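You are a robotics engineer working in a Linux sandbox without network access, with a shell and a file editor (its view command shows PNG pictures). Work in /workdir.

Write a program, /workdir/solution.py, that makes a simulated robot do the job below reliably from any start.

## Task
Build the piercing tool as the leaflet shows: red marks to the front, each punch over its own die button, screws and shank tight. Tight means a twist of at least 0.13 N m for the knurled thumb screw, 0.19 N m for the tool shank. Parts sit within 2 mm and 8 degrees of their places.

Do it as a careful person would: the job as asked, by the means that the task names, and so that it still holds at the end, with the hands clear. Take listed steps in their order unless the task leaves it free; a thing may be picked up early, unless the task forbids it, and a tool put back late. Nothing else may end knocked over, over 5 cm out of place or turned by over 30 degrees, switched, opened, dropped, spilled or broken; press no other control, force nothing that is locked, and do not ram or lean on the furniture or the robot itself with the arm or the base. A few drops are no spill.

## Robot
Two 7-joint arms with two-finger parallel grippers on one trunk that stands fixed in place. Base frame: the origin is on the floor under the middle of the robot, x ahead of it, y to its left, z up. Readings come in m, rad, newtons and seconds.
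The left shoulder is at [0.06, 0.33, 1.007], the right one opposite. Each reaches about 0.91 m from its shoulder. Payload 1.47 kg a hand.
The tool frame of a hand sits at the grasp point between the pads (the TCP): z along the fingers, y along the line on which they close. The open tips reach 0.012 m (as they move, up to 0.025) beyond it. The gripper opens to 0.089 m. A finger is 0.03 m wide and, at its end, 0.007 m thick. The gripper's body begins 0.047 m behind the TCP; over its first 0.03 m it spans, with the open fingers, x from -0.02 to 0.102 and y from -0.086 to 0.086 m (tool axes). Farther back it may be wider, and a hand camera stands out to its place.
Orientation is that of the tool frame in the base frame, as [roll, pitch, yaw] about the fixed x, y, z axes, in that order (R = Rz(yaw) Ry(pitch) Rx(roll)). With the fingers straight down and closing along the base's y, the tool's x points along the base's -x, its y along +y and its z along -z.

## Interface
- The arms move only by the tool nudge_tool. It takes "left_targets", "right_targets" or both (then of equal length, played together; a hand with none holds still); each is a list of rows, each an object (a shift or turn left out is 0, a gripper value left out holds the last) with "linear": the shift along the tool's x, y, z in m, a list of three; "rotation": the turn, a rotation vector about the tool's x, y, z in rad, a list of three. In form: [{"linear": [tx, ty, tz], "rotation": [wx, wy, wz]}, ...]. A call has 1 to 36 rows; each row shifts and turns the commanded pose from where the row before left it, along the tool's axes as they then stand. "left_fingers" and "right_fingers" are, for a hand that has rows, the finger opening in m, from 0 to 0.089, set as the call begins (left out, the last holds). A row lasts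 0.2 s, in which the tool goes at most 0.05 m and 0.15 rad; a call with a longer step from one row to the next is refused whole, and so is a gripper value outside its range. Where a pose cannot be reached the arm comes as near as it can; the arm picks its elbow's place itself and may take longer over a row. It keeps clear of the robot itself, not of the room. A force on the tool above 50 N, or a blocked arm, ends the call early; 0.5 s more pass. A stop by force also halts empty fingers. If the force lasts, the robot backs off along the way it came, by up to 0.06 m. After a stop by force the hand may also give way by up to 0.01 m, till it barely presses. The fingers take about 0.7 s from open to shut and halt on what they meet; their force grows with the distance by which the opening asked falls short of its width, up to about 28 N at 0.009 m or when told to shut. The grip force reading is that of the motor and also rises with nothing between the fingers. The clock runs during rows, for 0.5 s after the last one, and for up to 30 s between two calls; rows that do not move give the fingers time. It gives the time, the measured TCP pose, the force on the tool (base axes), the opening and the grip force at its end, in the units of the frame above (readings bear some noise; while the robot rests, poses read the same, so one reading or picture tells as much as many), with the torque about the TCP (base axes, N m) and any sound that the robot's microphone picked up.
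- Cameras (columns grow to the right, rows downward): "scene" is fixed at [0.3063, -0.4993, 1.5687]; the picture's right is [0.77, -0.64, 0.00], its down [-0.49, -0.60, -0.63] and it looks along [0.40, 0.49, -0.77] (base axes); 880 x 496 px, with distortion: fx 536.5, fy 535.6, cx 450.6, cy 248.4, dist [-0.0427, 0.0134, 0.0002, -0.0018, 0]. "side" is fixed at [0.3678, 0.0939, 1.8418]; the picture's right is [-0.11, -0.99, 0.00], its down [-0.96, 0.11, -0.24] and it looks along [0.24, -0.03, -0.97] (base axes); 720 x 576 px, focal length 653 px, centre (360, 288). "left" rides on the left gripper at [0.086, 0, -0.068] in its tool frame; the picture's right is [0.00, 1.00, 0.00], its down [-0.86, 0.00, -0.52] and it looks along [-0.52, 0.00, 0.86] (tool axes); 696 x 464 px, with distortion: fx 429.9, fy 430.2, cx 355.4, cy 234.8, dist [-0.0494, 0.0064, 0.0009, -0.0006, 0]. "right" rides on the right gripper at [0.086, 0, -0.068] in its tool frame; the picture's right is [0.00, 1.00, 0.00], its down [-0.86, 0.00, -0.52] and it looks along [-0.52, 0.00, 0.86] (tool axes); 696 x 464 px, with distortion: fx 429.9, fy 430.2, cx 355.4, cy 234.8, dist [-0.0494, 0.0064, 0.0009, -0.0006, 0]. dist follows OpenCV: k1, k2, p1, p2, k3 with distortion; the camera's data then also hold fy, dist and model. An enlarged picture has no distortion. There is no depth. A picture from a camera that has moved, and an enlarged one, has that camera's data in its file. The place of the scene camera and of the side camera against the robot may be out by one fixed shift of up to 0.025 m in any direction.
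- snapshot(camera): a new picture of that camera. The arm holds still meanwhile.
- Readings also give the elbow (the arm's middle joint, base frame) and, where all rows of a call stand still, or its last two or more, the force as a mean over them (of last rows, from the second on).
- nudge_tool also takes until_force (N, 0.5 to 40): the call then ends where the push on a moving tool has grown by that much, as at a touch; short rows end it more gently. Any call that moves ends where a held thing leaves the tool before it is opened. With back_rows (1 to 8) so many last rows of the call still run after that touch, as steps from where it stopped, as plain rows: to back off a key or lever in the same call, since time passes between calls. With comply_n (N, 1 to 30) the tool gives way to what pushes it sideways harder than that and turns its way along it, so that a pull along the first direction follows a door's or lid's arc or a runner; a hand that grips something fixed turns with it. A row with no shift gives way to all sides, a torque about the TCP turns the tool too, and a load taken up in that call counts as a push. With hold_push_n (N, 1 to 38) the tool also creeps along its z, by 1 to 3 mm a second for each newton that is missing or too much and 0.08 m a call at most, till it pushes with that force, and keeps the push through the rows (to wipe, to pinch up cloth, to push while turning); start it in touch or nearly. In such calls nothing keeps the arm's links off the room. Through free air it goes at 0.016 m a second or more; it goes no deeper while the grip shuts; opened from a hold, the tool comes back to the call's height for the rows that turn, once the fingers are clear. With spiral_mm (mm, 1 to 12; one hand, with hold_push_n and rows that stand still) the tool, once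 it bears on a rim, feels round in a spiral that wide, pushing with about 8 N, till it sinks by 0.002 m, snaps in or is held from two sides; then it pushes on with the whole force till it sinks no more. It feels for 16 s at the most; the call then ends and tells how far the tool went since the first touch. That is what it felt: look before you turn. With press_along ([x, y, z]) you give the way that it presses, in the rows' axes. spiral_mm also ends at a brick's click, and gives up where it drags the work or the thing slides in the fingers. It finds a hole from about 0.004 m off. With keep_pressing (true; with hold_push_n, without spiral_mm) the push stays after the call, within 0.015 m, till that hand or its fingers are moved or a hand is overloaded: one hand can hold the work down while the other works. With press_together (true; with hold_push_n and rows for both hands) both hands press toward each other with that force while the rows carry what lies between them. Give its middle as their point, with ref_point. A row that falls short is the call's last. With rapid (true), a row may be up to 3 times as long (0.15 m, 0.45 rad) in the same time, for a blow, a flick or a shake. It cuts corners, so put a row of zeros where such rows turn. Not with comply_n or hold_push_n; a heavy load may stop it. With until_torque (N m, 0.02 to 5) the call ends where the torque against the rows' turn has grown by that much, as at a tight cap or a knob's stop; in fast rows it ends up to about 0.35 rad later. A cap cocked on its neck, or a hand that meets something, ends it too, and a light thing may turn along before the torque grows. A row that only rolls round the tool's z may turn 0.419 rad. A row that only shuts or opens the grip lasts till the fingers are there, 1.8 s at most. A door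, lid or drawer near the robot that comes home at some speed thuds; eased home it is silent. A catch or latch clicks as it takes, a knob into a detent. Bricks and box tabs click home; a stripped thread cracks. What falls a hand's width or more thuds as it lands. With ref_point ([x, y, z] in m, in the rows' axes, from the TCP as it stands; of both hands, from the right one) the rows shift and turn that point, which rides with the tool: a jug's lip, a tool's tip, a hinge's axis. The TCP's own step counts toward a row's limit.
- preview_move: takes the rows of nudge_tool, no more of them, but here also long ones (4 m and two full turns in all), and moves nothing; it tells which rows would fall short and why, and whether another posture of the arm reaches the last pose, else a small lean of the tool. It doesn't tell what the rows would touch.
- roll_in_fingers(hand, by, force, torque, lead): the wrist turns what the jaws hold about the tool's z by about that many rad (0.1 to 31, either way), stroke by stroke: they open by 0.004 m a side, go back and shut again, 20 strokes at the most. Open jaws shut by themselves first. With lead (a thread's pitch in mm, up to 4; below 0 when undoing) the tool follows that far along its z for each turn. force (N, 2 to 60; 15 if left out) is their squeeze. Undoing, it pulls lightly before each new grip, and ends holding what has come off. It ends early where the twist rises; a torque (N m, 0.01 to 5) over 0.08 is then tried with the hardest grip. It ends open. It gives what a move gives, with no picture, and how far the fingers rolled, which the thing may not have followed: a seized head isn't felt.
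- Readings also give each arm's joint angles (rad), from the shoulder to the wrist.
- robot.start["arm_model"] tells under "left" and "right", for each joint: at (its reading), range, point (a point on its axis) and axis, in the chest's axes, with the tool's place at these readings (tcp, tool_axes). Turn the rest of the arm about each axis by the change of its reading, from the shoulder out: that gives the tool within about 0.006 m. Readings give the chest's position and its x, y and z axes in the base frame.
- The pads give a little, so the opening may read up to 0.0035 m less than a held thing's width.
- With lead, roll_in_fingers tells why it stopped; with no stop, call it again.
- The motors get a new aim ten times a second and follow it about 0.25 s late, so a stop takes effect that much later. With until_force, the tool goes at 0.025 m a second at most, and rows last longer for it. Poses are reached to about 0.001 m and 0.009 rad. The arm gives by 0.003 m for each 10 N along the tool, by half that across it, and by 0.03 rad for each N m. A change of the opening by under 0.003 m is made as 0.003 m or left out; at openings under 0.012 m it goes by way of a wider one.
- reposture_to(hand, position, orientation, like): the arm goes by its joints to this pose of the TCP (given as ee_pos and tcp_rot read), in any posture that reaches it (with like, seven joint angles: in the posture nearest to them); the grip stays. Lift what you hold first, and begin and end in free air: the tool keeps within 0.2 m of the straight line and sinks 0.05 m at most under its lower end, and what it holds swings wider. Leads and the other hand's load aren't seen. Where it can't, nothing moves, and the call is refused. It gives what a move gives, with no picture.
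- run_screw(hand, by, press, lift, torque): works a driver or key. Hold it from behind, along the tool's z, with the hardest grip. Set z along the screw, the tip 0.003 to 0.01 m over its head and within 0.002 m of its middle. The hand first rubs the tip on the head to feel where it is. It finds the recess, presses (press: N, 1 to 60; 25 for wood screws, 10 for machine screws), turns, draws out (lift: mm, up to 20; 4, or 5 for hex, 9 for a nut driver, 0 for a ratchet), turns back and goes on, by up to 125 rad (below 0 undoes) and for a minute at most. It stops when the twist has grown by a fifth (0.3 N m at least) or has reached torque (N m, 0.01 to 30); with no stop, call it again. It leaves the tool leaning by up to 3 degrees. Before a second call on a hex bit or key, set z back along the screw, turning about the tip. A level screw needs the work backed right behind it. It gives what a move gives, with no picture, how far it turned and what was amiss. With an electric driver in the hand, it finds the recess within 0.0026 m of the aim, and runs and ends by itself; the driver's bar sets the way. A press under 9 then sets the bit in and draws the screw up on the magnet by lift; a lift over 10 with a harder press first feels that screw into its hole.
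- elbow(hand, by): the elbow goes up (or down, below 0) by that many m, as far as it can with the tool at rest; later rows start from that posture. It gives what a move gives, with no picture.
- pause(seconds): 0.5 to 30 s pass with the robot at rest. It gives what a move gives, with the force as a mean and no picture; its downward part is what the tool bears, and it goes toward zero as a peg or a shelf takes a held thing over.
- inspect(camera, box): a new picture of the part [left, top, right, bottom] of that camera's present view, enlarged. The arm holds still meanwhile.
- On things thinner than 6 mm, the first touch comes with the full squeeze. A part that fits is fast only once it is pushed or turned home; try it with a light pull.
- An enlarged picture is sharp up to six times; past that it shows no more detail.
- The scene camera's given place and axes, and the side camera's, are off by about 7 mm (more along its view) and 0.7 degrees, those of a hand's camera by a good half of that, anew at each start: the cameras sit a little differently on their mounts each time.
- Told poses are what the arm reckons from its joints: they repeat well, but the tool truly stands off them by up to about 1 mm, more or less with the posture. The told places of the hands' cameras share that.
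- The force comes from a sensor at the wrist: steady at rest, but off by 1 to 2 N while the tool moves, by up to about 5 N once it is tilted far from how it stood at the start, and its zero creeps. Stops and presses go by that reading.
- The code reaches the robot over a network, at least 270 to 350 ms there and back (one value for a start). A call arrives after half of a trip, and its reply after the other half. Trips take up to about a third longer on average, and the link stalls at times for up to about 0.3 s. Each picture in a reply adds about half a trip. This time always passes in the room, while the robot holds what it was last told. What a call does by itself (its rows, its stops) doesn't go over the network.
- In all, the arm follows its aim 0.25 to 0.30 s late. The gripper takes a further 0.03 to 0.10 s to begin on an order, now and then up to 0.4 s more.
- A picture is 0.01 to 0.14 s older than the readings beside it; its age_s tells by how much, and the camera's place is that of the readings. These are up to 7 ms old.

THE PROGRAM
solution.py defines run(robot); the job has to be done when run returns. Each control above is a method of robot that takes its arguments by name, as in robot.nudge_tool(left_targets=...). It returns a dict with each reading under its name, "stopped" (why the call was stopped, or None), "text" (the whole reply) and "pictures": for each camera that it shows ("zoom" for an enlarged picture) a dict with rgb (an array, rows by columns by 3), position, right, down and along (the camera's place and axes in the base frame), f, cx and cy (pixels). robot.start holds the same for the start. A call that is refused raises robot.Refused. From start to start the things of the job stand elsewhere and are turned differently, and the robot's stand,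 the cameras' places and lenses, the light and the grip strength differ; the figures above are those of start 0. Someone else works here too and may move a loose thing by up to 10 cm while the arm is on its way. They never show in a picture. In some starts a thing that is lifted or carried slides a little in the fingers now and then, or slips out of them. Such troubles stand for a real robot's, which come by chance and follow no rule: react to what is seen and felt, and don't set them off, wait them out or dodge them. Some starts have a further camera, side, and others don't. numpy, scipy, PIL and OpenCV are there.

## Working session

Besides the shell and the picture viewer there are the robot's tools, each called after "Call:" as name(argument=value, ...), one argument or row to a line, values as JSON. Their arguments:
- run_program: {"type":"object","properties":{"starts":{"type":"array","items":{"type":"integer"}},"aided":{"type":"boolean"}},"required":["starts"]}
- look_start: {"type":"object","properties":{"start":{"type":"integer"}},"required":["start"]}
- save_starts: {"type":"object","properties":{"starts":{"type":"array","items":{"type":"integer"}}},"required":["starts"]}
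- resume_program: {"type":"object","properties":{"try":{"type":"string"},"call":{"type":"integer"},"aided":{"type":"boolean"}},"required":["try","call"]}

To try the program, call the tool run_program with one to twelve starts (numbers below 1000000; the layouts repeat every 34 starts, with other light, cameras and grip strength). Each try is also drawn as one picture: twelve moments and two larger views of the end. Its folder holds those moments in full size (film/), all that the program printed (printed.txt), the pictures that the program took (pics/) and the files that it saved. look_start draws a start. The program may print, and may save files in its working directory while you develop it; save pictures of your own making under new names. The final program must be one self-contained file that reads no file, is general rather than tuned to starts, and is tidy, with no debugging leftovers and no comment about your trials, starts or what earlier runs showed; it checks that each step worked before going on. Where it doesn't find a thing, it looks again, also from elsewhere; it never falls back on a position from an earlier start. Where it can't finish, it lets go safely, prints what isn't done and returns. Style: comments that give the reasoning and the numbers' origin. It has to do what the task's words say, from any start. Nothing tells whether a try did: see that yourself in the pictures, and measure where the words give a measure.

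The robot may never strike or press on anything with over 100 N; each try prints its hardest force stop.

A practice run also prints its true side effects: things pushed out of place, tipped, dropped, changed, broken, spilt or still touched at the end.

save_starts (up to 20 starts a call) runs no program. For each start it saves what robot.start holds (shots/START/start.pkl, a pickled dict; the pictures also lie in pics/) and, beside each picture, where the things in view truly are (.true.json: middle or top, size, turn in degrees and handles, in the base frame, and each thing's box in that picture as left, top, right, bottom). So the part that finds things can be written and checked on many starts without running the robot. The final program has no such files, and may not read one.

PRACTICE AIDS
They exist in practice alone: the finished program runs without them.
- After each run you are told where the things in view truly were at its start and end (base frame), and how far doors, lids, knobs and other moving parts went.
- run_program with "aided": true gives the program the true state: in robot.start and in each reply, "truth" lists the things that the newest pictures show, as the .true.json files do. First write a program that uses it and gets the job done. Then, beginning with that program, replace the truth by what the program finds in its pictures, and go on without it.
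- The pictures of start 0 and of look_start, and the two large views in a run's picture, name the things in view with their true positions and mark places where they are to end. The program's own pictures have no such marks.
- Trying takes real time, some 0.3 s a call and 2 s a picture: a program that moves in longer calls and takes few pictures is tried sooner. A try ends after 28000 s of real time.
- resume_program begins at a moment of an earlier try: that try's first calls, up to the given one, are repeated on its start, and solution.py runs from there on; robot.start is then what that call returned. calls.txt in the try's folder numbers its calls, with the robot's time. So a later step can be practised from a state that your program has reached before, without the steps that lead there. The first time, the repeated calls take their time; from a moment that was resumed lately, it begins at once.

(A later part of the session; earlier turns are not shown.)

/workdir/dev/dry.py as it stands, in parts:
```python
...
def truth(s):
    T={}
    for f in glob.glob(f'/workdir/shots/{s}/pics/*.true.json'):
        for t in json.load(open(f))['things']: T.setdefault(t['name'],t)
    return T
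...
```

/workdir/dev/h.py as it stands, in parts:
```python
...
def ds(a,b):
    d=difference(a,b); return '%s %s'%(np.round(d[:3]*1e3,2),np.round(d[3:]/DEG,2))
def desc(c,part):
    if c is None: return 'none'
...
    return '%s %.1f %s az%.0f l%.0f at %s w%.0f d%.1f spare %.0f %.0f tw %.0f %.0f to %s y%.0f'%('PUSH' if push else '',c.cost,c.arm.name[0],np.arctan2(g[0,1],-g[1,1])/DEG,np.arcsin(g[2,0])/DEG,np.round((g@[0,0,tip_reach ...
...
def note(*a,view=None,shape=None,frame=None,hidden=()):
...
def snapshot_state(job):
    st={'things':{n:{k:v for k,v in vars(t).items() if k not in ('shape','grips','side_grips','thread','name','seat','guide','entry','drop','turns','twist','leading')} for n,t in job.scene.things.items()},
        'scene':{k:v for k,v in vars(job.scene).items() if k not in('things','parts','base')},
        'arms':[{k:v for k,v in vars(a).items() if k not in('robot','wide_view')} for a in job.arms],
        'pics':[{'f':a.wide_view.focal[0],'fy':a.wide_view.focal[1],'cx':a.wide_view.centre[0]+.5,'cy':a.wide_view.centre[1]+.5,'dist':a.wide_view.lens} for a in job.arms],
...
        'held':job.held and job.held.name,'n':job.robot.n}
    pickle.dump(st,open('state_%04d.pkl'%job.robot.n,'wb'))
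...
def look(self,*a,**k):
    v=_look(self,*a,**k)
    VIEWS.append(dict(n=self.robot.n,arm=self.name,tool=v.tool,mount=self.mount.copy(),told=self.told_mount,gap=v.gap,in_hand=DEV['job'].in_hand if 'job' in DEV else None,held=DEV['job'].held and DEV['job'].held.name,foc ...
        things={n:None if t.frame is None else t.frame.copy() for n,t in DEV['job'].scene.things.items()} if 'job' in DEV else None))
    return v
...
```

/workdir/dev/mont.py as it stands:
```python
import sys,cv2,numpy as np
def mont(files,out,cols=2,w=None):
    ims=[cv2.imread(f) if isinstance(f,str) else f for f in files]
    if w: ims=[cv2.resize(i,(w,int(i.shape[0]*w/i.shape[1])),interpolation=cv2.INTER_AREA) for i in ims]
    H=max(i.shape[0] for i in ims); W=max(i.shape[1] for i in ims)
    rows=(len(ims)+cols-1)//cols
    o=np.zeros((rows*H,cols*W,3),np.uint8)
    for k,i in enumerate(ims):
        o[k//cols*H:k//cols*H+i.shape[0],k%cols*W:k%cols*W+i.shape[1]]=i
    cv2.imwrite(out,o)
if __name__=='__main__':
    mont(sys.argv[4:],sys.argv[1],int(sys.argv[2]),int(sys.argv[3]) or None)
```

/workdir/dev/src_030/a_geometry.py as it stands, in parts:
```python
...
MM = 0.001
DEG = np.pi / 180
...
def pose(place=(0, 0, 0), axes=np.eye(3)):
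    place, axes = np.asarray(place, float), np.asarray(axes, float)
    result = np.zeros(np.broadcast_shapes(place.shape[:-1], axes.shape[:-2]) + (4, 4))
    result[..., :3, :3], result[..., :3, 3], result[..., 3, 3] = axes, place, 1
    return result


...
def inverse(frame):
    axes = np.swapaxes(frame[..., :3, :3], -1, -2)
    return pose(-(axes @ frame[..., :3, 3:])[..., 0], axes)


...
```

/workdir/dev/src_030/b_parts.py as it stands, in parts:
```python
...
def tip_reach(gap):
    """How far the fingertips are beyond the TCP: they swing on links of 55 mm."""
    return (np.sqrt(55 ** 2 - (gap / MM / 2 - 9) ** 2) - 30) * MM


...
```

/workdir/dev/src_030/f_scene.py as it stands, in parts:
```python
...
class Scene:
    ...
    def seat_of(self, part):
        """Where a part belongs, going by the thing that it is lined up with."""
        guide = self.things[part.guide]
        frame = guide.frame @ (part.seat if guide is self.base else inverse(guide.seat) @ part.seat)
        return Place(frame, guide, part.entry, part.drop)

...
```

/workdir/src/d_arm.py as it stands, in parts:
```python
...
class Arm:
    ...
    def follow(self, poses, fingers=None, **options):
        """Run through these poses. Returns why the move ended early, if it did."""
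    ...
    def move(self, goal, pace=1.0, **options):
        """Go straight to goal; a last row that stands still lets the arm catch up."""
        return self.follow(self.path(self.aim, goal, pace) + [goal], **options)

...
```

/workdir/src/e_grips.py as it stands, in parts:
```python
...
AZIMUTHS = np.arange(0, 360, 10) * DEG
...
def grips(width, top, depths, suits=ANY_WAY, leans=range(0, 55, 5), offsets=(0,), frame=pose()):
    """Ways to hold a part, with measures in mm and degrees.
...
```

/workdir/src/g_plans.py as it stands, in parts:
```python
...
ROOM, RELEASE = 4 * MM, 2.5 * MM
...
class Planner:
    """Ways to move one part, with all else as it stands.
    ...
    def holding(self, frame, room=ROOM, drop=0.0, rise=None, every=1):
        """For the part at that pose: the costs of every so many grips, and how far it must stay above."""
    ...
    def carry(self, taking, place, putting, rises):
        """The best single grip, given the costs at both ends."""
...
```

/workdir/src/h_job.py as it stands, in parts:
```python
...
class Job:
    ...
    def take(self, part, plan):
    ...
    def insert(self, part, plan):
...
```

```bash
cd /workdir; cat dev/h.py dev/e5.py dev/e9.py dev/e10.py dev/st.py dev/state.sh dev/build.sh dev/ed.py; cat dev/common.py
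```

```text
# ---- development harness
import pickle,time,base64,zlib,traceback
np.set_printoptions(precision=2,suppress=True,linewidth=200)
def fs(f): return 'None' if f is None else '%s yaw %.2f tilt %.2f'%(np.round(f[:3,3]*1e3,1),yaw_of(f)/DEG,tilt_of(f)/DEG)
def ds(a,b):
    d=difference(a,b); return '%s %s'%(np.round(d[:3]*1e3,2),np.round(d[3:]/DEG,2))
def desc(c,part):
    if c is None: return 'none'
    g=c.tool; take=part.frame@g; push=isinstance(c,Push); goal=c.end if push else c.place.frame; put=shifted(take,c.way[-1]) if push else goal@g; w=0 if push else c.width
    return '%s %.1f %s az%.0f l%.0f at %s w%.0f d%.1f spare %.0f %.0f tw %.0f %.0f to %s y%.0f'%('PUSH' if push else '',c.cost,c.arm.name[0],np.arctan2(g[0,1],-g[1,1])/DEG,np.arcsin(g[2,0])/DEG,np.round((g@[0,0,tip_reach(w),1])[:3]*1e3).astype(int),w*1e3,0 if push else c.drop*1e3,c.arm.spare_reach(take)*1e3,c.arm.spare_reach(put)*1e3,c.arm.twist(take)/DEG,c.arm.twist(put)/DEG,np.round(goal[:3,3]*1e3).astype(int),wrap(yaw_of(goal)/DEG+90,360))
class Proxy:
    def __init__(s,robot,n=0): s.r=robot; s.n=n; s.start=robot.start; s.Refused=robot.Refused; s.last=robot.start; s.truth={}
    def __getattr__(s,k):
        f=getattr(s.r,k)
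        def call(**kw):
            s.n+=1; r=f(**kw); s.last=r
            h=kw.get('hand') or ('left' if 'left_targets' in kw else 'right' if 'right_targets' in kw else None)
            if h:
                t=' | '.join(l for l in r['text'].split('\n') if not l.startswith(('left_','right_','time','chest','truth')) and 'joints allow' not in l)[:260]
                print(s.n,r['time'],k[:5],h[0],len(kw.get(h+'_targets',[])),{a:b for a,b in kw.items() if not a.endswith('targets') and a not in('position','orientation','like','hand')},np.round(np.array(r[h+'_ee_pos'])*1e3,1),np.array(r[h+'_joint angles']),'F',np.array(r[h+'_wrist_force']),'T',np.array(r[h+'_ft_torque']),'gap',r[h+'_finger_gap'],t,file=TRACE,flush=True)
            for t in r.get('truth') or []: s.truth[t['name']]=t
            return r
        return call
DEV={}; TRACE=open('trace.txt','w')
LOG=open('log.txt','w')
def note(*a,view=None,shape=None,frame=None,hidden=()):
    r=DEV['r']; print(r.n,*a,file=LOG,flush=True)
    if view is not None:
        im=view.rgb[...,::-1].astype(np.uint8).copy()
        if shape is not None:
            pts,ac,f,w,_=measure_edges(view,shape,frame,0.3*MM,list(hidden)+view.fingers)
            for p,ww in zip(view.project(pts),w):
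                cv2.circle(im,(int(p[0]*16),int(p[1]*16)),16,(0,int(255*min(1,ww*2)),int(255*max(0,1-ww*2))),-1,cv2.LINE_AA,4)
        cv2.putText(im,'%d %s'%(r.n,a[0]),(4,18),0,0.6,(0,255,255),2)
        cv2.imwrite('n%04d_%s.jpg'%(r.n,a[0].split()[0]),im)
def snapshot_state(job):
    st={'things':{n:{k:v for k,v in vars(t).items() if k not in ('shape','grips','side_grips','thread','name','seat','guide','entry','drop','turns','twist','leading')} for n,t in job.scene.things.items()},
        'scene':{k:v for k,v in vars(job.scene).items() if k not in('things','parts','base')},
        'arms':[{k:v for k,v in vars(a).items() if k not in('robot','wide_view')} for a in job.arms],
        'pics':[{'f':a.wide_view.focal[0],'fy':a.wide_view.focal[1],'cx':a.wide_view.centre[0]+.5,'cy':a.wide_view.centre[1]+.5,'dist':a.wide_view.lens} for a in job.arms],
        'job':{k:v for k,v in vars(job).items() if k not in('robot','scene','arms','left','right','held','arm') and not callable(v)},'arm':job.arm.name,
        'held':job.held and job.held.name,'n':job.robot.n}
    pickle.dump(st,open('state_%04d.pkl'%job.robot.n,'wb'))
def make_job(robot):
    if 'STATE' not in globals():
        DEV['r']=Proxy(robot); return Job(DEV['r'])
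    st=pickle.loads(zlib.decompress(base64.b64decode(STATE))); r=DEV['r']=Proxy(robot,st['n'])
    job=Job.__new__(Job); job.robot=r; job.scene=Scene(); vars(job.scene).update(st['scene']); vars(job).update(st['job'])
    for n,d in st['things'].items(): vars(job.scene.things[n]).update(d)
    job.arms=[]
    for d,p in zip(st['arms'],st['pics']):
        a=Arm.__new__(Arm); a.bias=np.zeros(6); a.load=None; a.offsets={}; vars(a).update(d); a.robot=r; p['rgb']=np.zeros((a.size[1],a.size[0],3)); a.wide_view=View(p,a.tool,a.mount,a.gap); job.arms.append(a)
    job.arms.sort(key=lambda a:a.side); job.right,job.left=job.arms
    for a in job.arms:
        if 'fence' not in vars(a): a.fence=0.55
    job.arm=job.left if st.get('arm')=='left' else job.right; job.troubles=0; job.held=job.scene.things.get(st['held']); return job
_look=Arm.look
VIEWS=[]
def look(self,*a,**k):
    v=_look(self,*a,**k)
    VIEWS.append(dict(n=self.robot.n,arm=self.name,tool=v.tool,mount=self.mount.copy(),told=self.told_mount,gap=v.gap,in_hand=DEV['job'].in_hand if 'job' in DEV else None,held=DEV['job'].held and DEV['job'].held.name,focal=v.focal,centre=v.centre,lens=v.lens,
        things={n:None if t.frame is None else t.frame.copy() for n,t in DEV['job'].scene.things.items()} if 'job' in DEV else None))
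    return v
Arm.look=look
def guarded(body):
    def run(robot):
        job=DEV['job']=make_job(robot)
        try: body(job)
        except Exception: note(traceback.format_exc()); print(traceback.format_exc()[-600:])
        pickle.dump(VIEWS,open('views.pkl','wb')); note('END')
    return run
@guarded
def run(job):
    if job.scene.base.frame is None:
        job.survey()
        for th in job.scene.things.values():
            if th.name not in TRAY_PLACES: note(th.name,fs(th.frame))
        for a in job.arms: note(a.name,ds(a.told_mount,a.mount))
    for part in job.scene.parts:
        if part.done: continue
        snapshot_state(job)
        if not job.fit_part(part): break
    snapshot_state(job); job.stand_clear(); print('undone',[p.name for p in job.scene.parts if not p.done][:2])
AZ={'round':(130,),'square':(30,),'oblong':(50,),'triangular':(50,)}
DEPTH=(7,5.5)
@guarded
def run(job):
    sc=job.scene; r=job.robot
    if sc.base.frame is None: job.survey()
    for part in sc.parts[:4]:
        if part.done: continue
        if not job.fit_part(part): return
    def tr(tag,part,arm,frame):
        v=arm.look(carry(frame,part.shape.hull),12*MM); t=r.truth.get(part.name,{})
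        note(tag,part.name,'TRUE yaw',t.get('yaw'),t.get('tilt'),t.get('centre'),arm.force,arm.torque,view=v)
    def let_go(arm,frame):
        part,width=job.held,arm.load
        tr('before',part,arm,frame)
        arm.load,job.held,part.frame=None,None,frame
        arm.set_fingers(max(width+2*RELEASE,13*MM))
        tr('after',part,arm,frame)
        job.withdraw(arm,job.rise_over(part,arm.tool,width))
        tr('up',part,arm,frame)
    job.let_go=let_go
    for part in sc.parts[4:8]:
        kind=part.name.split()[0]
        part.grips=grips(17,13,DEPTH,np.isin(np.rint(AZIMUTHS/DEG),AZ[kind]))
        pl=Planner(job.arms,sc,part); seat=sc.seat_of(part)
        plan=pl.carry(pl.holding(part.frame)[0],seat,*pl.holding(seat.frame,RELEASE,seat.drop))
        note(part.name,desc(plan,part))
        if np.isinf(plan.cost): continue
        job.take(part,plan); tr('taken',part,plan.arm,plan.arm.tool@job.in_hand); job.insert(part,plan); part.done=part.seated=True
        snapshot_state(job)
@guarded
def run(job):
    sc=job.scene; r=job.robot; arm=job.right; part=sc.things['triangular die button']
    g=grips(17,13,(7,),leans=(35,))[0]
    def true():
        arm.look(carry(part.frame,part.shape.hull),12*MM); t=r.truth[part.name]; return t['yaw'],np.array(t['centre'])
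    job.reach_for(part,arm,at_mm(yaw=90*DEG)@g.tool,0.025); y,c=true(); off=part.frame[:3,3]-c
    for az in list(range(90,185,5))+list(range(175,85,-10)):
        part.frame=pose(np.r_[(c+off)[:2],part.frame[2,3]],turn(EZ*y*DEG)); goal=part.frame@at_mm(yaw=az*DEG)@g.tool
        arm.move(shifted(goal,EZ*0.012)); arm.move(goal,0.5); arm.set_fingers(0); gap=arm.gap
        arm.lift(0.0083); y1,_=true(); arm.set_fingers(0.023); y2,c=true()
        note('AZ',az,'gap',gap,'grip %+d release %+d'%(y1-y,y2-y1),y2,c); y=y2
        arm.set_fingers(0.027)
STATE= b'eJzFW3k8lNv/f+wqRVKolISUspNKc+xECSUiaTCaGcswS5R0JUJNEVPaI3VLV1EkSXO0UJbKTtpkL7K2Z/k+M4Pv7d7G+Lr39fs9f5iZ85zzmff7nPP5nM/n/YxQwaNbtBH2FcJQoQtT8QS/7RQG672gO5aCQ9/RhbzIWF8cgz7Lj+brv1PNzYNExqn50nyoBCyZjN3JoIu5kXEeJD8KlUzzoDLi0RHsngy6iJ8np0s8wxqJYJjwuTMiGfYMFWs+a0Frwf0M/CS6kCd1pz+ONYjfS58RHcW5L0DnM2DY2NhYDaEX+481QmW4R5uEamQLCC5RWA2nvO4rGhrqAp4Zj44vOBiJWTirXMrvfgsg57LbYa+bJbvf+QbR0jNbb2HMmC4bzlLOgkQJDa8+9LNMeziso0UyHV6xrHcBBe86ZVnnNoCMeXUDBgqDQheksliFMPBCeFH8FBY3/NSfmc1EsS6wt/AJ0cuA1bo7I5rbukBCzI8HrbdvY2iu4Rb8Qi3A3I3dDg8pcPoZlcQsP7F7PxO3NDlAQbMUfnU8fDSjzZvpmm/f4/DqNlOpmoN1Xc6e9xY+48ZKxnp488TakZbAd/HMPVCMyXomdqMLbDE6UmUQ/4ApdfGZQNCuVnDlLLsdFmhw+vW17XH2Nj7PlF8zTy4rpRoUv0sKVVx9iFlgSD6OFXyI4TvFwcqvEfvI90zrOLEKUahYP0+eYM0+HI036X0E3MVdi1xJXSD6i5x9G0YIU6hTKr2zvwG4ctqh8XC/cHNBAVtnd0z5xtv25nfugKLP+H07vmAxttHrM+JmYJhfhzhgh9Qt0lsvjhesiA8O6+WDo/KEK/EqWnXKmyPwQNqnhLzBrlHzx0wO+rT+aAfD7XCk38j9C/6rJ9ckJ3KB0w1UOkjECwXjhTvNB+dFlfckBeJ85P0JfiwfHxs2N1fLj3ot3azM3dUOG6usU5qdxtXVFsmFYYq/jA82XZRAcfP3wVJxjGi6CMnPje140XRhL6yPD86P9Y6CQ+96MqLogp4kPxwjikYXJxO24/8Vqsv6T1m0uLZypXqGmpZ46U485Eb1S3z+jvFSxRtH402i8abReLMovDlKY6o/6rhoOJbn8J8wif/L0Ig3jvqZxCRPAu6fEqjKdZ85FgH77u6GsQi0gw0ShgcnSECCTKL5ecqzaLjTqFTSOHYTt7jfu3ZB5IH0Bq5xv/fAJOuZ9/K5xv3T15IsLMcZ99m7KYrNIxpvHk2jT6cE0LBk3L9CZJXRpZ6SI9yJ6JQtKHmpUMKViB/ZwHziREjuPiTUK/4NIhG6y7aIU7gTyZlyRtneuIwrEUO9GtMJE5lJJROwfttpPljyv0Lm6eKMAruN3Mm8UFvcqkup5EpG8nuAyYTJTEOzP4K/P448Xmd/UOol4llTAc5ZTYrZ6NMJN1W/uNhUTwTOdOfi1mUtIDEwtDSS2AmkL0xv66isAE/jK8KfeCTAxQeu7o+d/BxkufCbr9A6Cspz1ScXNIYDpTO2h8oGukCr5dM8G/3/2dk5LCTYZyQVT/N1l6d4kHGBE1+N5lf9Z4LncU/yBtduXZHzjPvWktLBLK6o/R+Ojp98hHMC/itE1MrDRJlDzVyJzPd//+0MUsWVSMuX2kUTJiLOSVpQ76D4k9GzcOI0VPfNkpE1b+NKo2BJViCF9IgrjTvaRVnjTbr/RkNiOCP5F3gwaNRt/grceVxpYMSdr37KlYf2M9WbE+Yh5k/z88DL40k+njgybw4nVfOSyoPiwSwlvksRD7pAsO7apR5XmHA5Mzlv4al2cHPOPOGm7i54YJHy95tuJ0HfHNNob6VUUHwGk6eOfwGml8W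sPx1+FciKV0R5OTIB36HdDtHZXaCfPyHxi+wEfXwK50BnM5n4Mlg0JWennmziugyGL4BZ8sYCrstAW3F484S9Qmz4LP+HHI7ULl7YFcydw94FTgXELO7HuMWAitPEOQwf4/+QQ11J2iFNV+4c3mpnL5Slcw+zsvcebJowB4k/neD/kMfCe7pfKRjuPPgdTZv6c7kf3u3hWx0mzGOq+/9WaeAShiSZtMcAFxnjHbi9C+TKWGpavIqHRZvruwq/N4Dfr6nDO/gumKX2RPTdzscAUyYXmi1HBRfKNid65t8BqitpcrmBe4HBEsp9l+g48Ly3QXILWhi/UGFIf9OboF9PppJIPvIUPNbPe+LLsBIvPRU31Mp1GdS85FzjplVwXYZbMYyMiUZXGl2I4oHz42huVKy7D46BF0brWw8sur8Y8ShwE9FK0aKnby62AsZ+lBKFLogl+1IYrgwVtmDnx5bpBFlHJoMu7E/YQaJSGH+fBRFrAc4sXK5L/b7FN/8aaNSbneciXwVcKnIbpeS6Abd2S9t+GUoNGQrpTNczuFsHwgTzYzQDP4Jp9ctiE78mgcgIZ7RnLZj1o7iz8MFHsPcoS+GoAMZXCa8DDhSAxD+u1rrt+MS1Xe8PjKPL9RogFpB68AU+D9zqG6gMetfHUQImswm5YYNwY5PiMuVwbnsDSucdiNlAVUwYahhdoiYpucJmUAIkL969J61cAeG009rnMz/AB59UtsTcbwS++YM3gnvbQEhpxuZPt3Mgh1wb7JtfTnITaQKhtwzDGh5lg1jNwGUL5jeBBxWqONmGNhBX/JslDFkH+1N6yte5G8JlJiwEzuDPW4A+2ZfkifNxY23dX5D6734dITFibPgVsNZp8EYNGGkfMT78ZZBizvgs7JYH/gJipB/Uarmm1LSvZ3xajBgHLJFE8Pv1xopgg9UH6CLCjg/gcXBVUbhbLSz9oHSobGU59Mg8fEXZEjF0Mca0PU/NgY6CQy6Fh7+ARlmdj+vTBfLYXyJMRiPqL5eY31qENRtRJv6xUYuPmJJE84ZfDd/MvDe0SQvJW7QvualqJ2L41/vNGQbinU+vQHW/ZL5cs0l/u49rWtpBiPwO3YK91oTWif7tPkeJouBJNHbe83doAhzmMtwch21AkELwRF26keXHo/PK8mO6oDsB+yvGwhyzGolr8JF23wwBcrZf94TXIoBs/P3ywlOaABGb8tlnyyvm69IBH75QJ1jjb97e4LkCcr7Oh4T1ZNjQBXlurvc90T0pT7ygRvfZvs9DXXBRxKXpCnk2cG3xZfFr91rAwYjH22fu6YLr2kRXqT7dDkhVp91fZBTAmA9LiHxhV0DHTVpNe0YBwDrpDlBVDcCp0/U75ND+auupe9qq3o9vcwl5kcgeuDHmdqT/yROsqxAMv3LIClNJ5ADaWMODpa5ZvN0VDodfwchn9nCB7Vh/hgVIk5IUyuVLpgvz3OKmLOU2pQxkz4tot8vuBDH32dECbJq27MaZri7w/OmXDY0X/wDEXGq8jGAv8EV795T3cb5NhEIloaUya3EEsATfMdfmpZF5u0EBDqYO7LNkrU2MPZhKXO8Er59qubX6YQtQ9Ez/YBXSBU8/uE5qPrYdKA8868blF8CZZsrzv269AnY+WPQ6LL8A2NQpiZUutQU276d626H9vyxaLWlWM861EfbHkr1RvCwJ1suLgqOynhDhBcbCbZlE/846EMvsU06mpiqAmrMr21vzHzJDtWWD/D20gV+cxnm0HR5q5/S7Oqlad4HmLSYS64KTq5MHm/XIScH5DzEbDFTnX9S6hYkjcw5YBLnC2GGnNN5nHyzgY87vTGhp8aqtc9RerHD8vZDYUvB2F2t/1P3le7pHtXl79srXgpH+I+3D9iBHu+8e3/yikWHXr/YuP/pBks5P+NODMfysXz0Wk8jm5xgs5eO8cg4XKlqnufmi5Q51zDlYKCOsxSgxg4/Em6kzcO0woD5X5FV0PYybe3pjlHQWkHk3ODiIzn0g4/OuA5OXwOcZdl8lcOuhftO9V1voGLB3E6Facp8FcPtd9jlrXMCXqjeSuHZgMSs5sRB3HXLn/6c5EOKN846rhnpM0gawvqFZsTOgHSZRn/uFUOvhFKuPtg4ZNwGI2282gOJ0u3J3X3jXZlDTV+QkvkEHXgahOdHMJkyonhn98XU7sE9H3TAYHbf6mMLjroB2cBLr/KgjJ32cOH3QXJmdc3GP14in9Pue+RsBUuL8tHIugIjEAsVzKkrAQyTkoaODIzxTQ8kt0XaE8ygnlk930GdHBe7WrIIr7aWjrQBSELf0QqQWRK6FKNbsMwPHdM8ZdPq5Qq+D9lE2wdtg1oC3St31tbys3dl8+MUza4BIbJf9GoFak4hTrZBfDKzeECO0D9nCvTd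dxdRMneE0dYOPoVQnXtYct712P2gGkD6n8vAsA4h0/rH4nOZK8DIh9tzNIQcoaXVet+WKLfTe/bythmDHy1pgJDFswIrlNMlztrswkVq/En1jWaiaSnvTO90dfh/Met/4mz20PLtcS+a5NhjbGoP5+cdA0GqATINVPZO0ISLvjW88+RKTckLE2TTVHQ4CIzsDGydIjTKvCzVR4mHN8J34k+55Axgk+zGWfssMInPRQ0NnBnC7kxcmo+4OSxR/t8TyaUAmXn6r9pQ1vJiaeM4ufm8DEOUHLZr30bwNk7p39nIF4GFfO0vZwhlmTb1JujrbBJrjVfeZ7zbhYQ0JfXjwZZ8MRIJoMfElKNNc+HQ2bikUnZORlq9mDl72bHxRPd8KZNL77vUmmPJgikQlKr5dswp1hxUGQZsbmQjyzKkEzoV8sPrRDKwSqM01PcM8ZwsyZ4sDEU1TXthivW5HtOhBZK16wak0NHArYT+keGjBH2txNvJVBqB3swlmcqgjQBrVPt+JS2bysJZHigyYoQyRab7VSBZq1ee8dc4dKfi6LIcg/tUIhMo6fMN+NQbhR35bMO/6VwwPa9vuUQtj1SHi5L/rwu75EMGV0Vbu0YaGLw+6qvsDIGcUUhurgwGvinUVwmzm8po3/ezw6gEViEhG+Afa6EOE7L1TWVMbas1fVKnhIg+WqDjtUl9vD/KX2NpXTFLgZe1lQ5LEVnOInG5XiHBRAEjoebFDpu8xWnKbE6bSdUER8vTCvBJ30JW5H/u8S4eHtdC9wlKZGEuIbKqu7jTVgEi/SCx/nAG0nY+R+rFGDDz+TfJT5jN30NqiuPiRnCYPa4kGB3EfsEYQaXrOJx+hjmJ7L/ZbjjI0uvu12yPADnQtVowTo20FNbcOpSPmZrys6a/Xt+1Brfk43gg7Jg+Q7gGfTcvl4dZ2s+s6tivgjd5k/Unv7MHxwbp4zzW2vKz1kW9GvlwDkcf7NT/+Nh8gD+c/foLXgmGHvYummhkCRslinRp7VyBVM7+r9ZQxr1U49Nm+8sZM1BeuRdeeq8UgDAOnxQZa8O05002L+sxARadr2UU0YuX9+Jafo9fLa/c6Y3BSliIQ2bLBPvy+JCvOkevSJwOzJnMByy8bQeg77KSDD+sx0vapHcJ7V/HwLPnFJ1yEblmgMXfKkRXRChCpr11VobYIhtesFKmzNQflj+b8wfyhDYhJCjblT3kxrbc0TIpeZQ0RYfN9uN+UIBKFD3/SuBJuVHozZydGB87u6dIO24MFyR5Xg5b0G/GwlvdS5+4m1xUQeTTjSM4DdL8FeWY1q2tCp2Rif77uMhirulq6/oYLIFju2X7SXJ9tDUdjyTbv6UJssZyB7xiPdMGpsKrgX6WLv7bvCJgztX5ZLAy+uBQtgV/DDjtWAtcHZqu/UhTeexS8nRKfEmb3Ci4w6vEocf0IsOwyvhwcuu096VviM8j5rcYnru1oye8kfasKVJDcRJ7KFkKDN+sPJfh95ExT3wT0CsCpkjvgVLYY8nI0k/y+h1VUlMKFL76h7+qHEbwDFPyRD7tBM1yR+XgH81wL2JqzRoxf9Rl4f/SGWEBqK9AUTZ3r7NkMOIQzwLfE7RnvKc3QiT2gdVgymD0iFYy+DuPhbMbv4xEpsFoOGktSTEYtjMzNSPsIw5H7VijOyFmFfxM3RuxllyGv+Sf1jiuXJvKhGTD3ui1XSFIKFPSAAIfngWbdjfDYDbbWBPWXBZU5xiKGg9PM9mKOPIPZTdkbVjp9B02J4SeyAEeaIIr+0vT/ryxBFP8lqL8KEn91B/bQWayhf5YjIFuOIM7+pcnRIIY4eOs/lwWIHrle4gJ63KXvfigmvQK8lfVIyw80Ba1pFsZDy62gne45+f1Hjdn7hrgANWlDVPil4f9uIMojZHp/aye4sLRoUMzLGg7RKFkiCaVArRLxPve4DnTIUISUp3rAq/iOdS/QYtjFr6r9lMUOkCA1ozBnQy0MToGn3x4rBWn3ygQK+gNhx9rBjJetnfDEo4FHOknjK8aIi8ecUG32VTGsPjz/SYUgaow5lKM4ZA4rEBdG0bCHLkeHWoAD3rbpvcEZRP0xN3FxkllW30AmuMJyE4kmaJ7F0kkLIVt7uCRgaLytuVThxe3RGnRYjOBgBOyVMOSxEh1SW27vQ8viuftts+Z260KstIWkbHwpaMwNibAvrwOaygbtK3bawOSrPfLf0ZWgp8wgKldgQXvZ/rQk+1pYSLv2TRLt37Yyzv+whgeUn3Qrcw9aFud5JlYEnB/nSligIKOIlnys36aOrTaQdrTsZqkDCfj9cg4t5uDJKop69r50DCIsamCYogolJa/PRdvhC1dOP5J50RyRyttMZNt6UrGRAmDOXFazKSqdecDj0ibJstuYdfnDaoP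/omV6u0zGVRlSiLY8JvUfag3w39AaiI6/DmIRDOJW9A4XKYHozoOaaJOT2vRrayGpxopwfHs7WqNWO6RF1MNCh6na7d9ugiliHjNYE9pQ8lVma6kx1DQzfWzraAnPDs383miiCE7fO/QRa6IHmOey9dPRcd4IJRW1A6pEO5fgsOOTEIgEHiC9XqnuTr/pAewuuCffprXDGlwqfZ5fPdRPXLGOEZkFovZKnv6IgrxyfgnJ6d468MRg2TzPjwRwXHhFSbQWGRZNEVjTQXGHB7X701TQcWlus8mZtHZQeQ5P+WwyTpD+KMixxYNss/a9l1wBEtXcGpmyHCKJ2y1vWMwCInE9JLUHrjBR44xhKJ8R1Cdc9nVRwfBIxC42xzeInNgMEMEd0jnr0IRMx7hj9kct0KZWFcrXtwFaVqVQdMOt4EPHsAxBcXse1qwoDfl3gh1AaJnvRYS2EiKi5u7v4maAwMzKh/s3boMxacu/960yhdkaFqLpDrxS9W5/zeL13U4gVGFmXMpxNYhcDolUejcDGmgNRl466AgVSxpuyO/aBM93BKvkzTDkkQ53O/cw9io5g9CSNdPnzFQDyM4S7SJ/RbCpg9Zk42wK7xMS13/wwEFR0eY/zptI88KGMTy6TMMVGBJJQ+Gm+gDReNvQs+Qts0OcFNTRYQrsC9be7ZVzhDY+GPede5bwsva1o3OAbzMIzSgNyLwpD5FVkXcPGqtDxuuCiMPmHvCIaPXW+ERXGLHtWqyWijOvoqS2L0qoHy0wQ+Oy1mnzowXTg/Mhcdpwn3VQeEijPDjlR/k8Bwvgk71dB/Kbv/Eqgi/LKBXe0USLOLGv9usQgDQN2txFAEzOywjzibCETpE92fNXGoPKt996Dy/YzAvbtmkbt2pJoGXr9eLsyoUAaTO/5ZK8EMYWrtmREGUHaycRBNRsTcA81VupF99u4mUN6fhd4I0URLTP7vc00wZIplPSk0960Gf9nftVb7Wgk4JO2HJ1c7C2cLD7PcWBlzXRPokT3Qshwm9drmepAhCVS8efKgK4sunq8SsXLaHLquMzp522A/4Lh5YaBUlATlGCowv6EzxGn7LyeQ0/wvFiXa93GXIe4fB77RxuZycIjaPtHkF/7q+3Y7R9pD87g9jsO9wu6Emg/EoFFeJwUCk1re3+aJUy/CBv18hTxpHcejQGsbCz6iliDv9IkvcTYCJztP0nwMT7P/cfAUwsGG3/CTCxiP9XQXdCcHF0ASLJnf3PJyIEPzc8618BxoznpnVyJcFdIP7ydNUEcSeo5vJBsa+lAKRvOyZz1f4IkCGkuKZiXaFy5dD9b2iSourJH+gyywUg8tjzn27MA9YuiG0d2t9rxzZTwzY3uGVdeGhxcBcMjTC6XAS4/e7+53hOF6WSSTR3HxyFYY3Q6AJYsi8D304XxON8WM93+PwY1oE0tf8AuYGElA=='
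#!/bin/bash
# usage: state.sh RUN N  -> dev/st.py
cd /workdir; python3 -c "
import sys,zlib,base64
print('STATE=',base64.b64encode(zlib.compress(open('$1/state_%04d.pkl'%$2,'rb').read())))" > dev/st.py
#!/bin/bash
# usage: build.sh [extra files]; concatenates the sources into solution.py
cd /workdir; cat src/[a-z]_*.py "$@" > solution.py; python3 -m py_compile solution.py && rm -rf __pycache__; date
def sub(f,a,b,n=1):
    f='/workdir/'+f; s=open(f).read(); assert s.count(a)>=1,(f,a); open(f,'w').write(s.replace(a,b,n))
def between(f,a,b,new):
    f='/workdir/'+f; s=open(f).read(); i=s.index(a); j=s.index(b,i); open(f,'w').write(s[:i]+new+s[j:])
import sys,glob,pickle,json,os,time
src=''.join(open(f).read() for f in sorted(glob.glob('/workdir/src/[a-z]_*.py')))
exec(compile(src,'solution_src','exec'))
sys.path.insert(0,'/workdir/dev')
from mont import mont
np.set_printoptions(precision=3,suppress=True,linewidth=160)
def campose(p):
    u,_,vt=np.linalg.svd(np.stack([p['right'],p['down'],p['along']],1)); return pose(p['position'],u@vt)
def draw(view,items,scale=1):
    im=view.rgb[...,::-1].astype(np.uint8).copy()
    if scale!=1: im=cv2.resize(im,None,fx=scale,fy=scale,interpolation=cv2.INTER_CUBIC)
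    for it in items:
        shape,frame=it[:2]; hid=it[2] if len(it)>2 else ()
        pts,ac,f,w,_=measure_edges(view,shape,frame,0.4*MM,list(hid)+(view.fingers if shape is not PADS else []))
        if len(pts)==0: continue
        for p,ww in zip(view.project(pts),w):
            q=((p+0.5)*scale-0.5)*16
            cv2.circle(im,(int(q[0]),int(q[1])),14,(0,int(255*min(1,ww*2)),int(255*max(0,1-ww*2))),-1,cv2.LINE_AA,4)
    return im
def loadpics(run):
    out=[]
    for f in sorted(glob.glob(run+'/pics/*.png')):
        p=json.load(open(f[:-4]+'.json')); p['rgb']=cv2.imread(f)[...,::-1].copy(); p['file']=os.path.basename(f); out.append(p)
    return out
def asview(d):
    v=View.__new__(View); v.__dict__.update(d); return v
def rectify(v,frame,xr,yr,ppm=4,grid=10,gamma=1):
    xs=np.arange(xr[0],xr[1],1/ppm); ys=np.arange(yr[1],yr[0],-1/ppm)
    X,Y=np.meshgrid(xs,ys); P=carry(frame,np.stack([X,Y,0*X],-1)*MM)
    im=(255*(sample(v.rgb,v.project(P))/255)**gamma)[...,::-1].astype(np.uint8).copy(); o=im.copy()
    for x in range(int(np.ceil(xr[0]/grid))*grid,int(xr[1]),grid):
        u=int((x-xr[0])*ppm); cv2.line(o,(u,0),(u,9999),(0,255,255) if x else (0,0,255),1)
    for y in range(int(np.ceil(yr[0]/grid))*grid,int(yr[1]),grid):
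        u=int((yr[1]-y)*ppm); cv2.line(o,(0,u),(9999,u),(0,255,255) if y else (0,0,255),1)
    im=cv2.addWeighted(im,0.78,o,0.22,0)
    for x in range(int(np.ceil(xr[0]/grid/2))*grid*2,int(xr[1]),2*grid): cv2.putText(im,str(x),(int((x-xr[0])*ppm),12),0,0.4,(0,0,255),1)
    for y in range(int(np.ceil(yr[0]/grid/2))*grid*2,int(yr[1]),2*grid): cv2.putText(im,str(y),(0,int((yr[1]-y)*ppm)),0,0.4,(0,0,255),1)
    return im
def loadlog(run):
    log,truth=pickle.load(open(run+'/log.pkl','rb')); out=[]; mounts={}
    for name,tag,d in log:
        v=asview(d); v.rgb=v.rgb.astype(np.float32); v.tone=np.log(cv2.GaussianBlur(v.rgb,(0,0),0.8)+25); v.fingers=[q.moved(v.tool) for q in finger_solids(v.gap)]
        v.told=v.mount.copy(); v.mount=mounts.setdefault(name,v.mount.copy()); v.arm=name; v.tag=tag; out.append(v)
    return out,truth
def fs(f): return '%s yaw %.2f tilt %.2f'%(np.round(f[:3,3]*1e3,1),yaw_of(f)/DEG,tilt_of(f)/DEG)
def ds(a,b):
    d=inverse(a)@b; return '%s %s'%(np.round(d[:3,3]*1e3,2),np.round(turn_vector(d[:3,:3])/DEG,2))
def load_job(run,n):
    g=dict(globals()); import io,builtins,base64,zlib
    h=open('/workdir/dev/h.py').read().replace("open('trace.txt','w')","sys.stdout").replace("open('log.txt','w')","sys.stdout")
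    exec(compile(h,'h','exec'),globals())
    globals()['STATE']=base64.b64encode(zlib.compress(open(f'{run}/state_{n:04d}.pkl','rb').read()))
    class R: start={}; Refused=Exception
    return make_job(R())
def loadviews(run):
    """Views of a harness run by call number, with .things (frames known at that time)."""
    vs=pickle.load(open(run+'/views.pkl','rb')); files=sorted(glob.glob(run+'/pics/*.png'),key=lambda f:int(os.path.basename(f).split('_')[0]))
    files=[f for f in files if not os.path.basename(f).startswith('000')][-len(vs):]
    class L(dict):
        def __getitem__(s,n):
            d,f=dict.__getitem__(s,n); p=json.load(open(f[:-4]+'.json')); p['rgb']=cv2.imread(f)[...,::-1].copy()
            v=View(p,d['tool'],d['mount'],d['gap']); v.things=d['things']; v.arm=d['arm']; assert abs(v.focal[0]-d['focal'][0])<1,(f,n); return v
    return L({d['n']:(d,f) for d,f in zip(vs,files)})
```

```bash
cd /workdir; cat > dev/e11.py <<'EOF'
AZ={'round':(130,),'square':(130,),'oblong':(50,),'triangular':(50,)}
DEPTH=(7,5.5)
@guarded
def run(job):
    sc=job.scene; r=job.robot
    def tr(tag,part,arm,frame):
        v=arm.look(carry(frame,part.shape.hull),12*MM); t=r.truth.get(part.name,{})
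        note(tag,part.name,'TRUE yaw',t.get('yaw'),t.get('tilt'),t.get('centre'),arm.force,arm.torque,view=v)
    for part in sc.parts[4:8]:
        kind=part.name.split()[0]
        keep=part.grips
        part.grips=grips(17,13,DEPTH,np.isin(np.rint(AZIMUTHS/DEG),AZ[kind]))
        pl=Planner(job.arms,sc,part); seat=sc.seat_of(part)
        plan=pl.carry(pl.holding(part.frame)[0],seat,*pl.holding(seat.frame,RELEASE,seat.drop))
        if np.isinf(plan.cost):
            part.grips=keep; plan=job.plan(part)
        note(part.name,desc(plan,part)); arm=plan.arm
        job.take(part,plan); job.insert(part,plan); part.done=part.seated=True
        tr('up',part,arm,part.frame); up=arm.aim
        # stroke it against the flat
        frame=part.frame@arm.offsets.get(part.guide,pose())
        frame=sc.things[part.guide].frame@arm.offsets[part.guide]@inverse(sc.things[part.guide].frame)@part.frame
        axes=(frame@plan.tool)[:3,:3]
        edge=np.array([-np.sign(axes[2,0])*15*MM,0,tip_reach(0)])
        def at(y,z): return pose(carry(frame,np.array([0,y,13+z])*MM)-axes@edge,axes)
        arm.move(at(2.5,4),fingers=0)
        note('over',ds(at(2.5,4),arm.tool),arm.force,arm.gap); f0=arm.force
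        for y,z in ((2.5,1),(2.5,0),(2.5,-1),(2.5,-2),(0,-2),(-2.5,-2),(-2.5,4)):
            arm.follow([at(y,z)]*2); t=None
            note('at',y,z,ds(frame,pose(carry(arm.tool,edge),frame[:3,:3])),arm.force-f0,arm.stopped)
        arm.move(up,fingers=0.023)
        tr('stroked',part,arm,part.frame)
        snapshot_state(job)
EOF
dev/state.sh runs/030_start1 119 && dev/build.sh dev/st.py dev/h.py dev/e11.py
```

```text
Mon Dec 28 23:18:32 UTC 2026
```

Call:
resume_program(
  try="runs/030_start1",
  call=119,
  aided=true,
)

```text
start 1: the program ran to its end; ended at 473 s after 126 calls; force stops 0; side effects: none; picture: runs/033_start1/film.png
truly, at the start (base frame, m): packing plate middle [0.606, 0.338, 0.761], turned -82.0 degrees; die plate middle [0.716, 0.183, 0.751], turned -15.0 degrees; stripper plate middle [0.692, 0.391, 0.764], turned 72.0 degrees; punch holder middle [0.86, 0.43, 0.773], turned -91.0 degrees; backing plate middle [0.592, 0.109, 0.762], turned -79.0 degrees; round die button middle [0.585, -0.17, 0.77], turned -94.0 degrees; round punch middle [0.644, -0.174, 0.772], turned -94.0 degrees; square die button middle [0.581, -0.22, 0.77], turned -94.0 degrees; square punch middle [0.64, -0.224, 0.772], turned -94.0 degrees; oblong die button middle [0.577, -0.27, 0.77], turned -94.0 degrees; oblong punch middle [0.636, -0.274, 0.772], turned -94.0 degrees; triangular die button middle [0.574, -0.319, 0.77], turned -94.0 degrees; triangular punch middle [0.633, -0.324, 0.772], turned -94.0 degrees; dowel pin middle [0.699, -0.178, 0.769], turned -94.0 degrees; die spring middle [0.758, -0.183, 0.792], turned -94.0 degrees; dowel pin middle [0.695, -0.228, 0.769], turned -94.0 degrees
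truly, at the end (base frame, m): packing plate middle [0.711, 0.029, 0.765], turned -90.0 degrees; die plate middle [0.71, 0.03, 0.774], turned -90.0 degrees; stripper plate middle [0.692, 0.391, 0.764], turned 72.0 degrees; punch holder middle [0.86, 0.43, 0.773], turned -91.0 degrees; backing plate middle [0.592, 0.109, 0.762], turned -79.0 degrees; round die button middle [0.711, 0.073, 0.774], turned -87.0 degrees; round punch middle [0.644, -0.174, 0.772], turned -94.0 degrees; square die button middle [0.711, 0.05, 0.774], turned -89.0 degrees; square punch middle [0.64, -0.224, 0.772], turned -94.0 degrees; oblong die button middle [0.712, 0.01, 0.774], turned -96.0 degrees; oblong punch middle [0.636, -0.274, 0.772], turned -94.0 degrees; triangular die button middle [0.711, -0.013, 0.774], turned -95.0 degrees; triangular punch middle [0.633, -0.324, 0.772], turned -94.0 degrees; dowel pin middle [0.692, 0.061, 0.774], turned -89.0 degrees; die spring middle [0.758, -0.183, 0.792], turned -94.0 degrees; dowel pin middle [0.729, -0.019, 0.774], turned -79.0 degrees
```

```bash
cd /workdir; d=$(ls -d runs/033*); grep -v -E "^[0-9]+ (seen|down|shut|held|guide|miss)" $d/log.txt | cut -c1-200
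```

```text
119 round die button  4.3 r az130 l45 at [-5  6 17] w17 d8.3 spare 320 113 tw -40 -16 to [711  73 767] y-0
137 went to [ 0.18 -0.17  9.18] [-0.01 -0.15  0.1 ] [ 1.2  0.2 -1.2] None
140 up round die button TRUE yaw -85.0 0 [0.713, 0.073, 0.774] [ 1.2 -0.4 -1.8] [ 0.18 -0.02  0.13]
141 over [-0.93 -0.76  0.05] [ 0.02 -0.03 -0.22] [ 1.2  0.4 -1.3] 0.0
142 at 2.5 1 [-0.14  2.55 14.01] [0. 0. 0.] [ 0.  -0.4 -0.1] None
143 at 2.5 0 [-0.24  2.45 13.91] [0. 0. 0.] [ 0.  -0.3  1.7] None
144 at 2.5 -1 [-0.18  2.48 13.92] [0. 0. 0.] [-0.6 -1.   3.4] None
145 at 2.5 -2 [-0.33  2.81 13.95] [0. 0. 0.] [-2.3 -1.4  6. ] None
146 at 0 -2 [-0.32  2.36 13.89] [0. 0. 0.] [ 2.2 -0.5  6.3] None
147 at -2.5 -2 [ 0.35 -0.32 13.87] [0. 0. 0.] [3.6 0.6 7.1] None
148 at -2.5 4 [ 1.37 -3.08 14.02] [0. 0. 0.] [ 3.2 -0.1  5.3] None
150 stroked round die button TRUE yaw -87.0 0 [0.711, 0.073, 0.774] [ 0.6  0.2 -1.4] [ 0.06 -0.04  0.04]
150 square die button  3.8 r az90 l30 at [ 0  9 14] w17 d8.3 spare 304 71 tw 24 40 to [711  50 767] y-0
166 went to [-0.32 -0.18  7.77] [-0.55 -0.07  0.11] [0.5 0.8 0.8] None
169 up square die button TRUE yaw -90.0 0 [0.712, 0.05, 0.774] [0.5 0.1 0.4] [-0.03  0.1   0.  ]
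170 over [-0.28 -0.39 -0.06] [-0.07 -0.05 -0.01] [0.8 0.1 0.2] 0.0
171 at 2.5 1 [-0.26  2.3  14.11] [0. 0. 0.] [-0.2  0.1  0.3] None
172 at 2.5 0 [-0.41  2.36 14.01] [0. 0. 0.] [-0.2  0.2  1.8] None
173 at 2.5 -1 [-0.41  2.36 14.01] [0. 0. 0.] [-1.  -0.4  3.6] None
174 at 2.5 -2 [-0.44  2.46 14.01] [0. 0. 0.] [-3.  -0.6  7. ] None
175 at 0 -2 [-0.44  2.43 14.01] [0. 0. 0.] [-1.4 -0.6  8.3] None
176 at -2.5 -2 [-0.41  0.86 14.  ] [0. 0. 0.] [4.1 0.7 8.8] None
177 at -2.5 4 [ 0.4  -3.72 13.91] [0. 0. 0.] [2.5 0.4 5.2] None
179 stroked square die button TRUE yaw -90.0 0 [0.711, 0.05, 0.774] [0.4 0.3 0.6] [-0.03  0.09 -0.02]
179 oblong die button  1.8 l az50 l30 at [ 6  7 14] w17 d8.3 spare 49 112 tw -7 19 to [711  10 767] y-0
198 went to [-0.21  0.61  9.03] [0.43 0.28 0.06] [0.2 0.1 0.6] None
201 up oblong die button TRUE yaw -98.0 0 [0.712, 0.01, 0.774] [ 0.1 -0.1  0.3] [ 0.02  0.07 -0.02]
202 over [-0.65  0.31  0.38] [-0.01 -0.37 -0.11] [ 0.1 -0.1  0.2] 0.0
203 at 2.5 1 [ 0.    1.65 14.85] [0. 0. 0.] [-0.1  0.1  0. ] None
204 at 2.5 0 [ 0.55  3.04 14.34] [0. 0. 0.] [-0.8  0.4  2.7] None
205 at 2.5 -1 [ 0.47  3.02 14.34] [0. 0. 0.] [ 0.5 -0.1  3.2] None
206 at 2.5 -2 [ 0.55  3.03 14.24] [0. 0. 0.] [-1.9  0.3  6.9] None
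207 at 0 -2 [ 0.39  2.89 14.34] [0. 0. 0.] [ 3.1 -1.   7. ] None
208 at -2.5 -2 [-0.15  0.42 14.44] [0. 0. 0.] [ 5.2 -0.9  9.7] None
209 at -2.5 4 [-1.35 -3.58 14.55] [0. 0. 0.] [ 3.4 -0.2  6.4] None
211 stroked oblong die button TRUE yaw -97.0 0 [0.711, 0.01, 0.774] [ 0.3 -0.1  0.2] [-0.01  0.07 -0.03]
211 triangular die button  4.3 l az50 l45 at [ 5  6 17] w17 d8.3 spare 52 141 tw -14 24 to [711 -13 767] y-0
232 went to [ 0.42 -0.24  8.73] [-0.03 -0.02 -0.3 ] [0.  0.2 1.2] None
235 up triangular die button TRUE yaw -98.0 0 [0.712, -0.013, 0.774] [0.1 0.1 0.3] [ 0.    0.09 -0.04]
236 over [-0.25 -0.41  0.3 ] [ 0.01  0.1  -0.07] [0.1 0.1 0.6] 0.0
237 at 2.5 1 [ 0.17  2.37 14.44] [0. 0. 0.] [-0.3  0.   0.3] None
238 at 2.5 0 [ 0.42  2.4  14.25] [0. 0. 0.] [-1.1  0.3  2.6] None
239 at 2.5 -1 [ 0.41  2.54 14.26] [0. 0. 0.] [-1.6  0.7  3.8] None
240 at 2.5 -2 [ 0.55  2.71 14.24] [0. 0. 0.] [-2.5  0.6  5.9] None
241 at 0 -2 [ 0.51  2.78 14.3 ] [0. 0. 0.] [ 1.9 -0.9  6.1] None
242 at -2.5 -2 [-0.21  0.65 14.42] [0. 0. 0.] [ 3.8 -1.1  9. ] None
243 at -2.5 4 [-1.24 -3.8  14.16] [0. 0. 0.] [ 3.3 -0.9  5.8] None
245 stroked triangular die button TRUE yaw -95.0 0 [0.711, -0.013, 0.774] [ 0.2 -0.1  0.4] [ 0.02  0.1  -0.02]
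245 END
```

```bash
cd /workdir; d=runs/033_start1; ls $d/*.jpg | grep -E "up|stroked"; python3 dev/mont.py v/a.png 4 480 $(ls $d/*.jpg | grep -E "up|stroked")
```

```text
runs/033_start1/n0140_up.jpg
runs/033_start1/n0150_stroked.jpg
runs/033_start1/n0169_up.jpg
runs/033_start1/n0179_stroked.jpg
runs/033_start1/n0201_up.jpg
runs/033_start1/n0211_stroked.jpg
runs/033_start1/n0235_up.jpg
runs/033_start1/n0245_stroked.jpg
```

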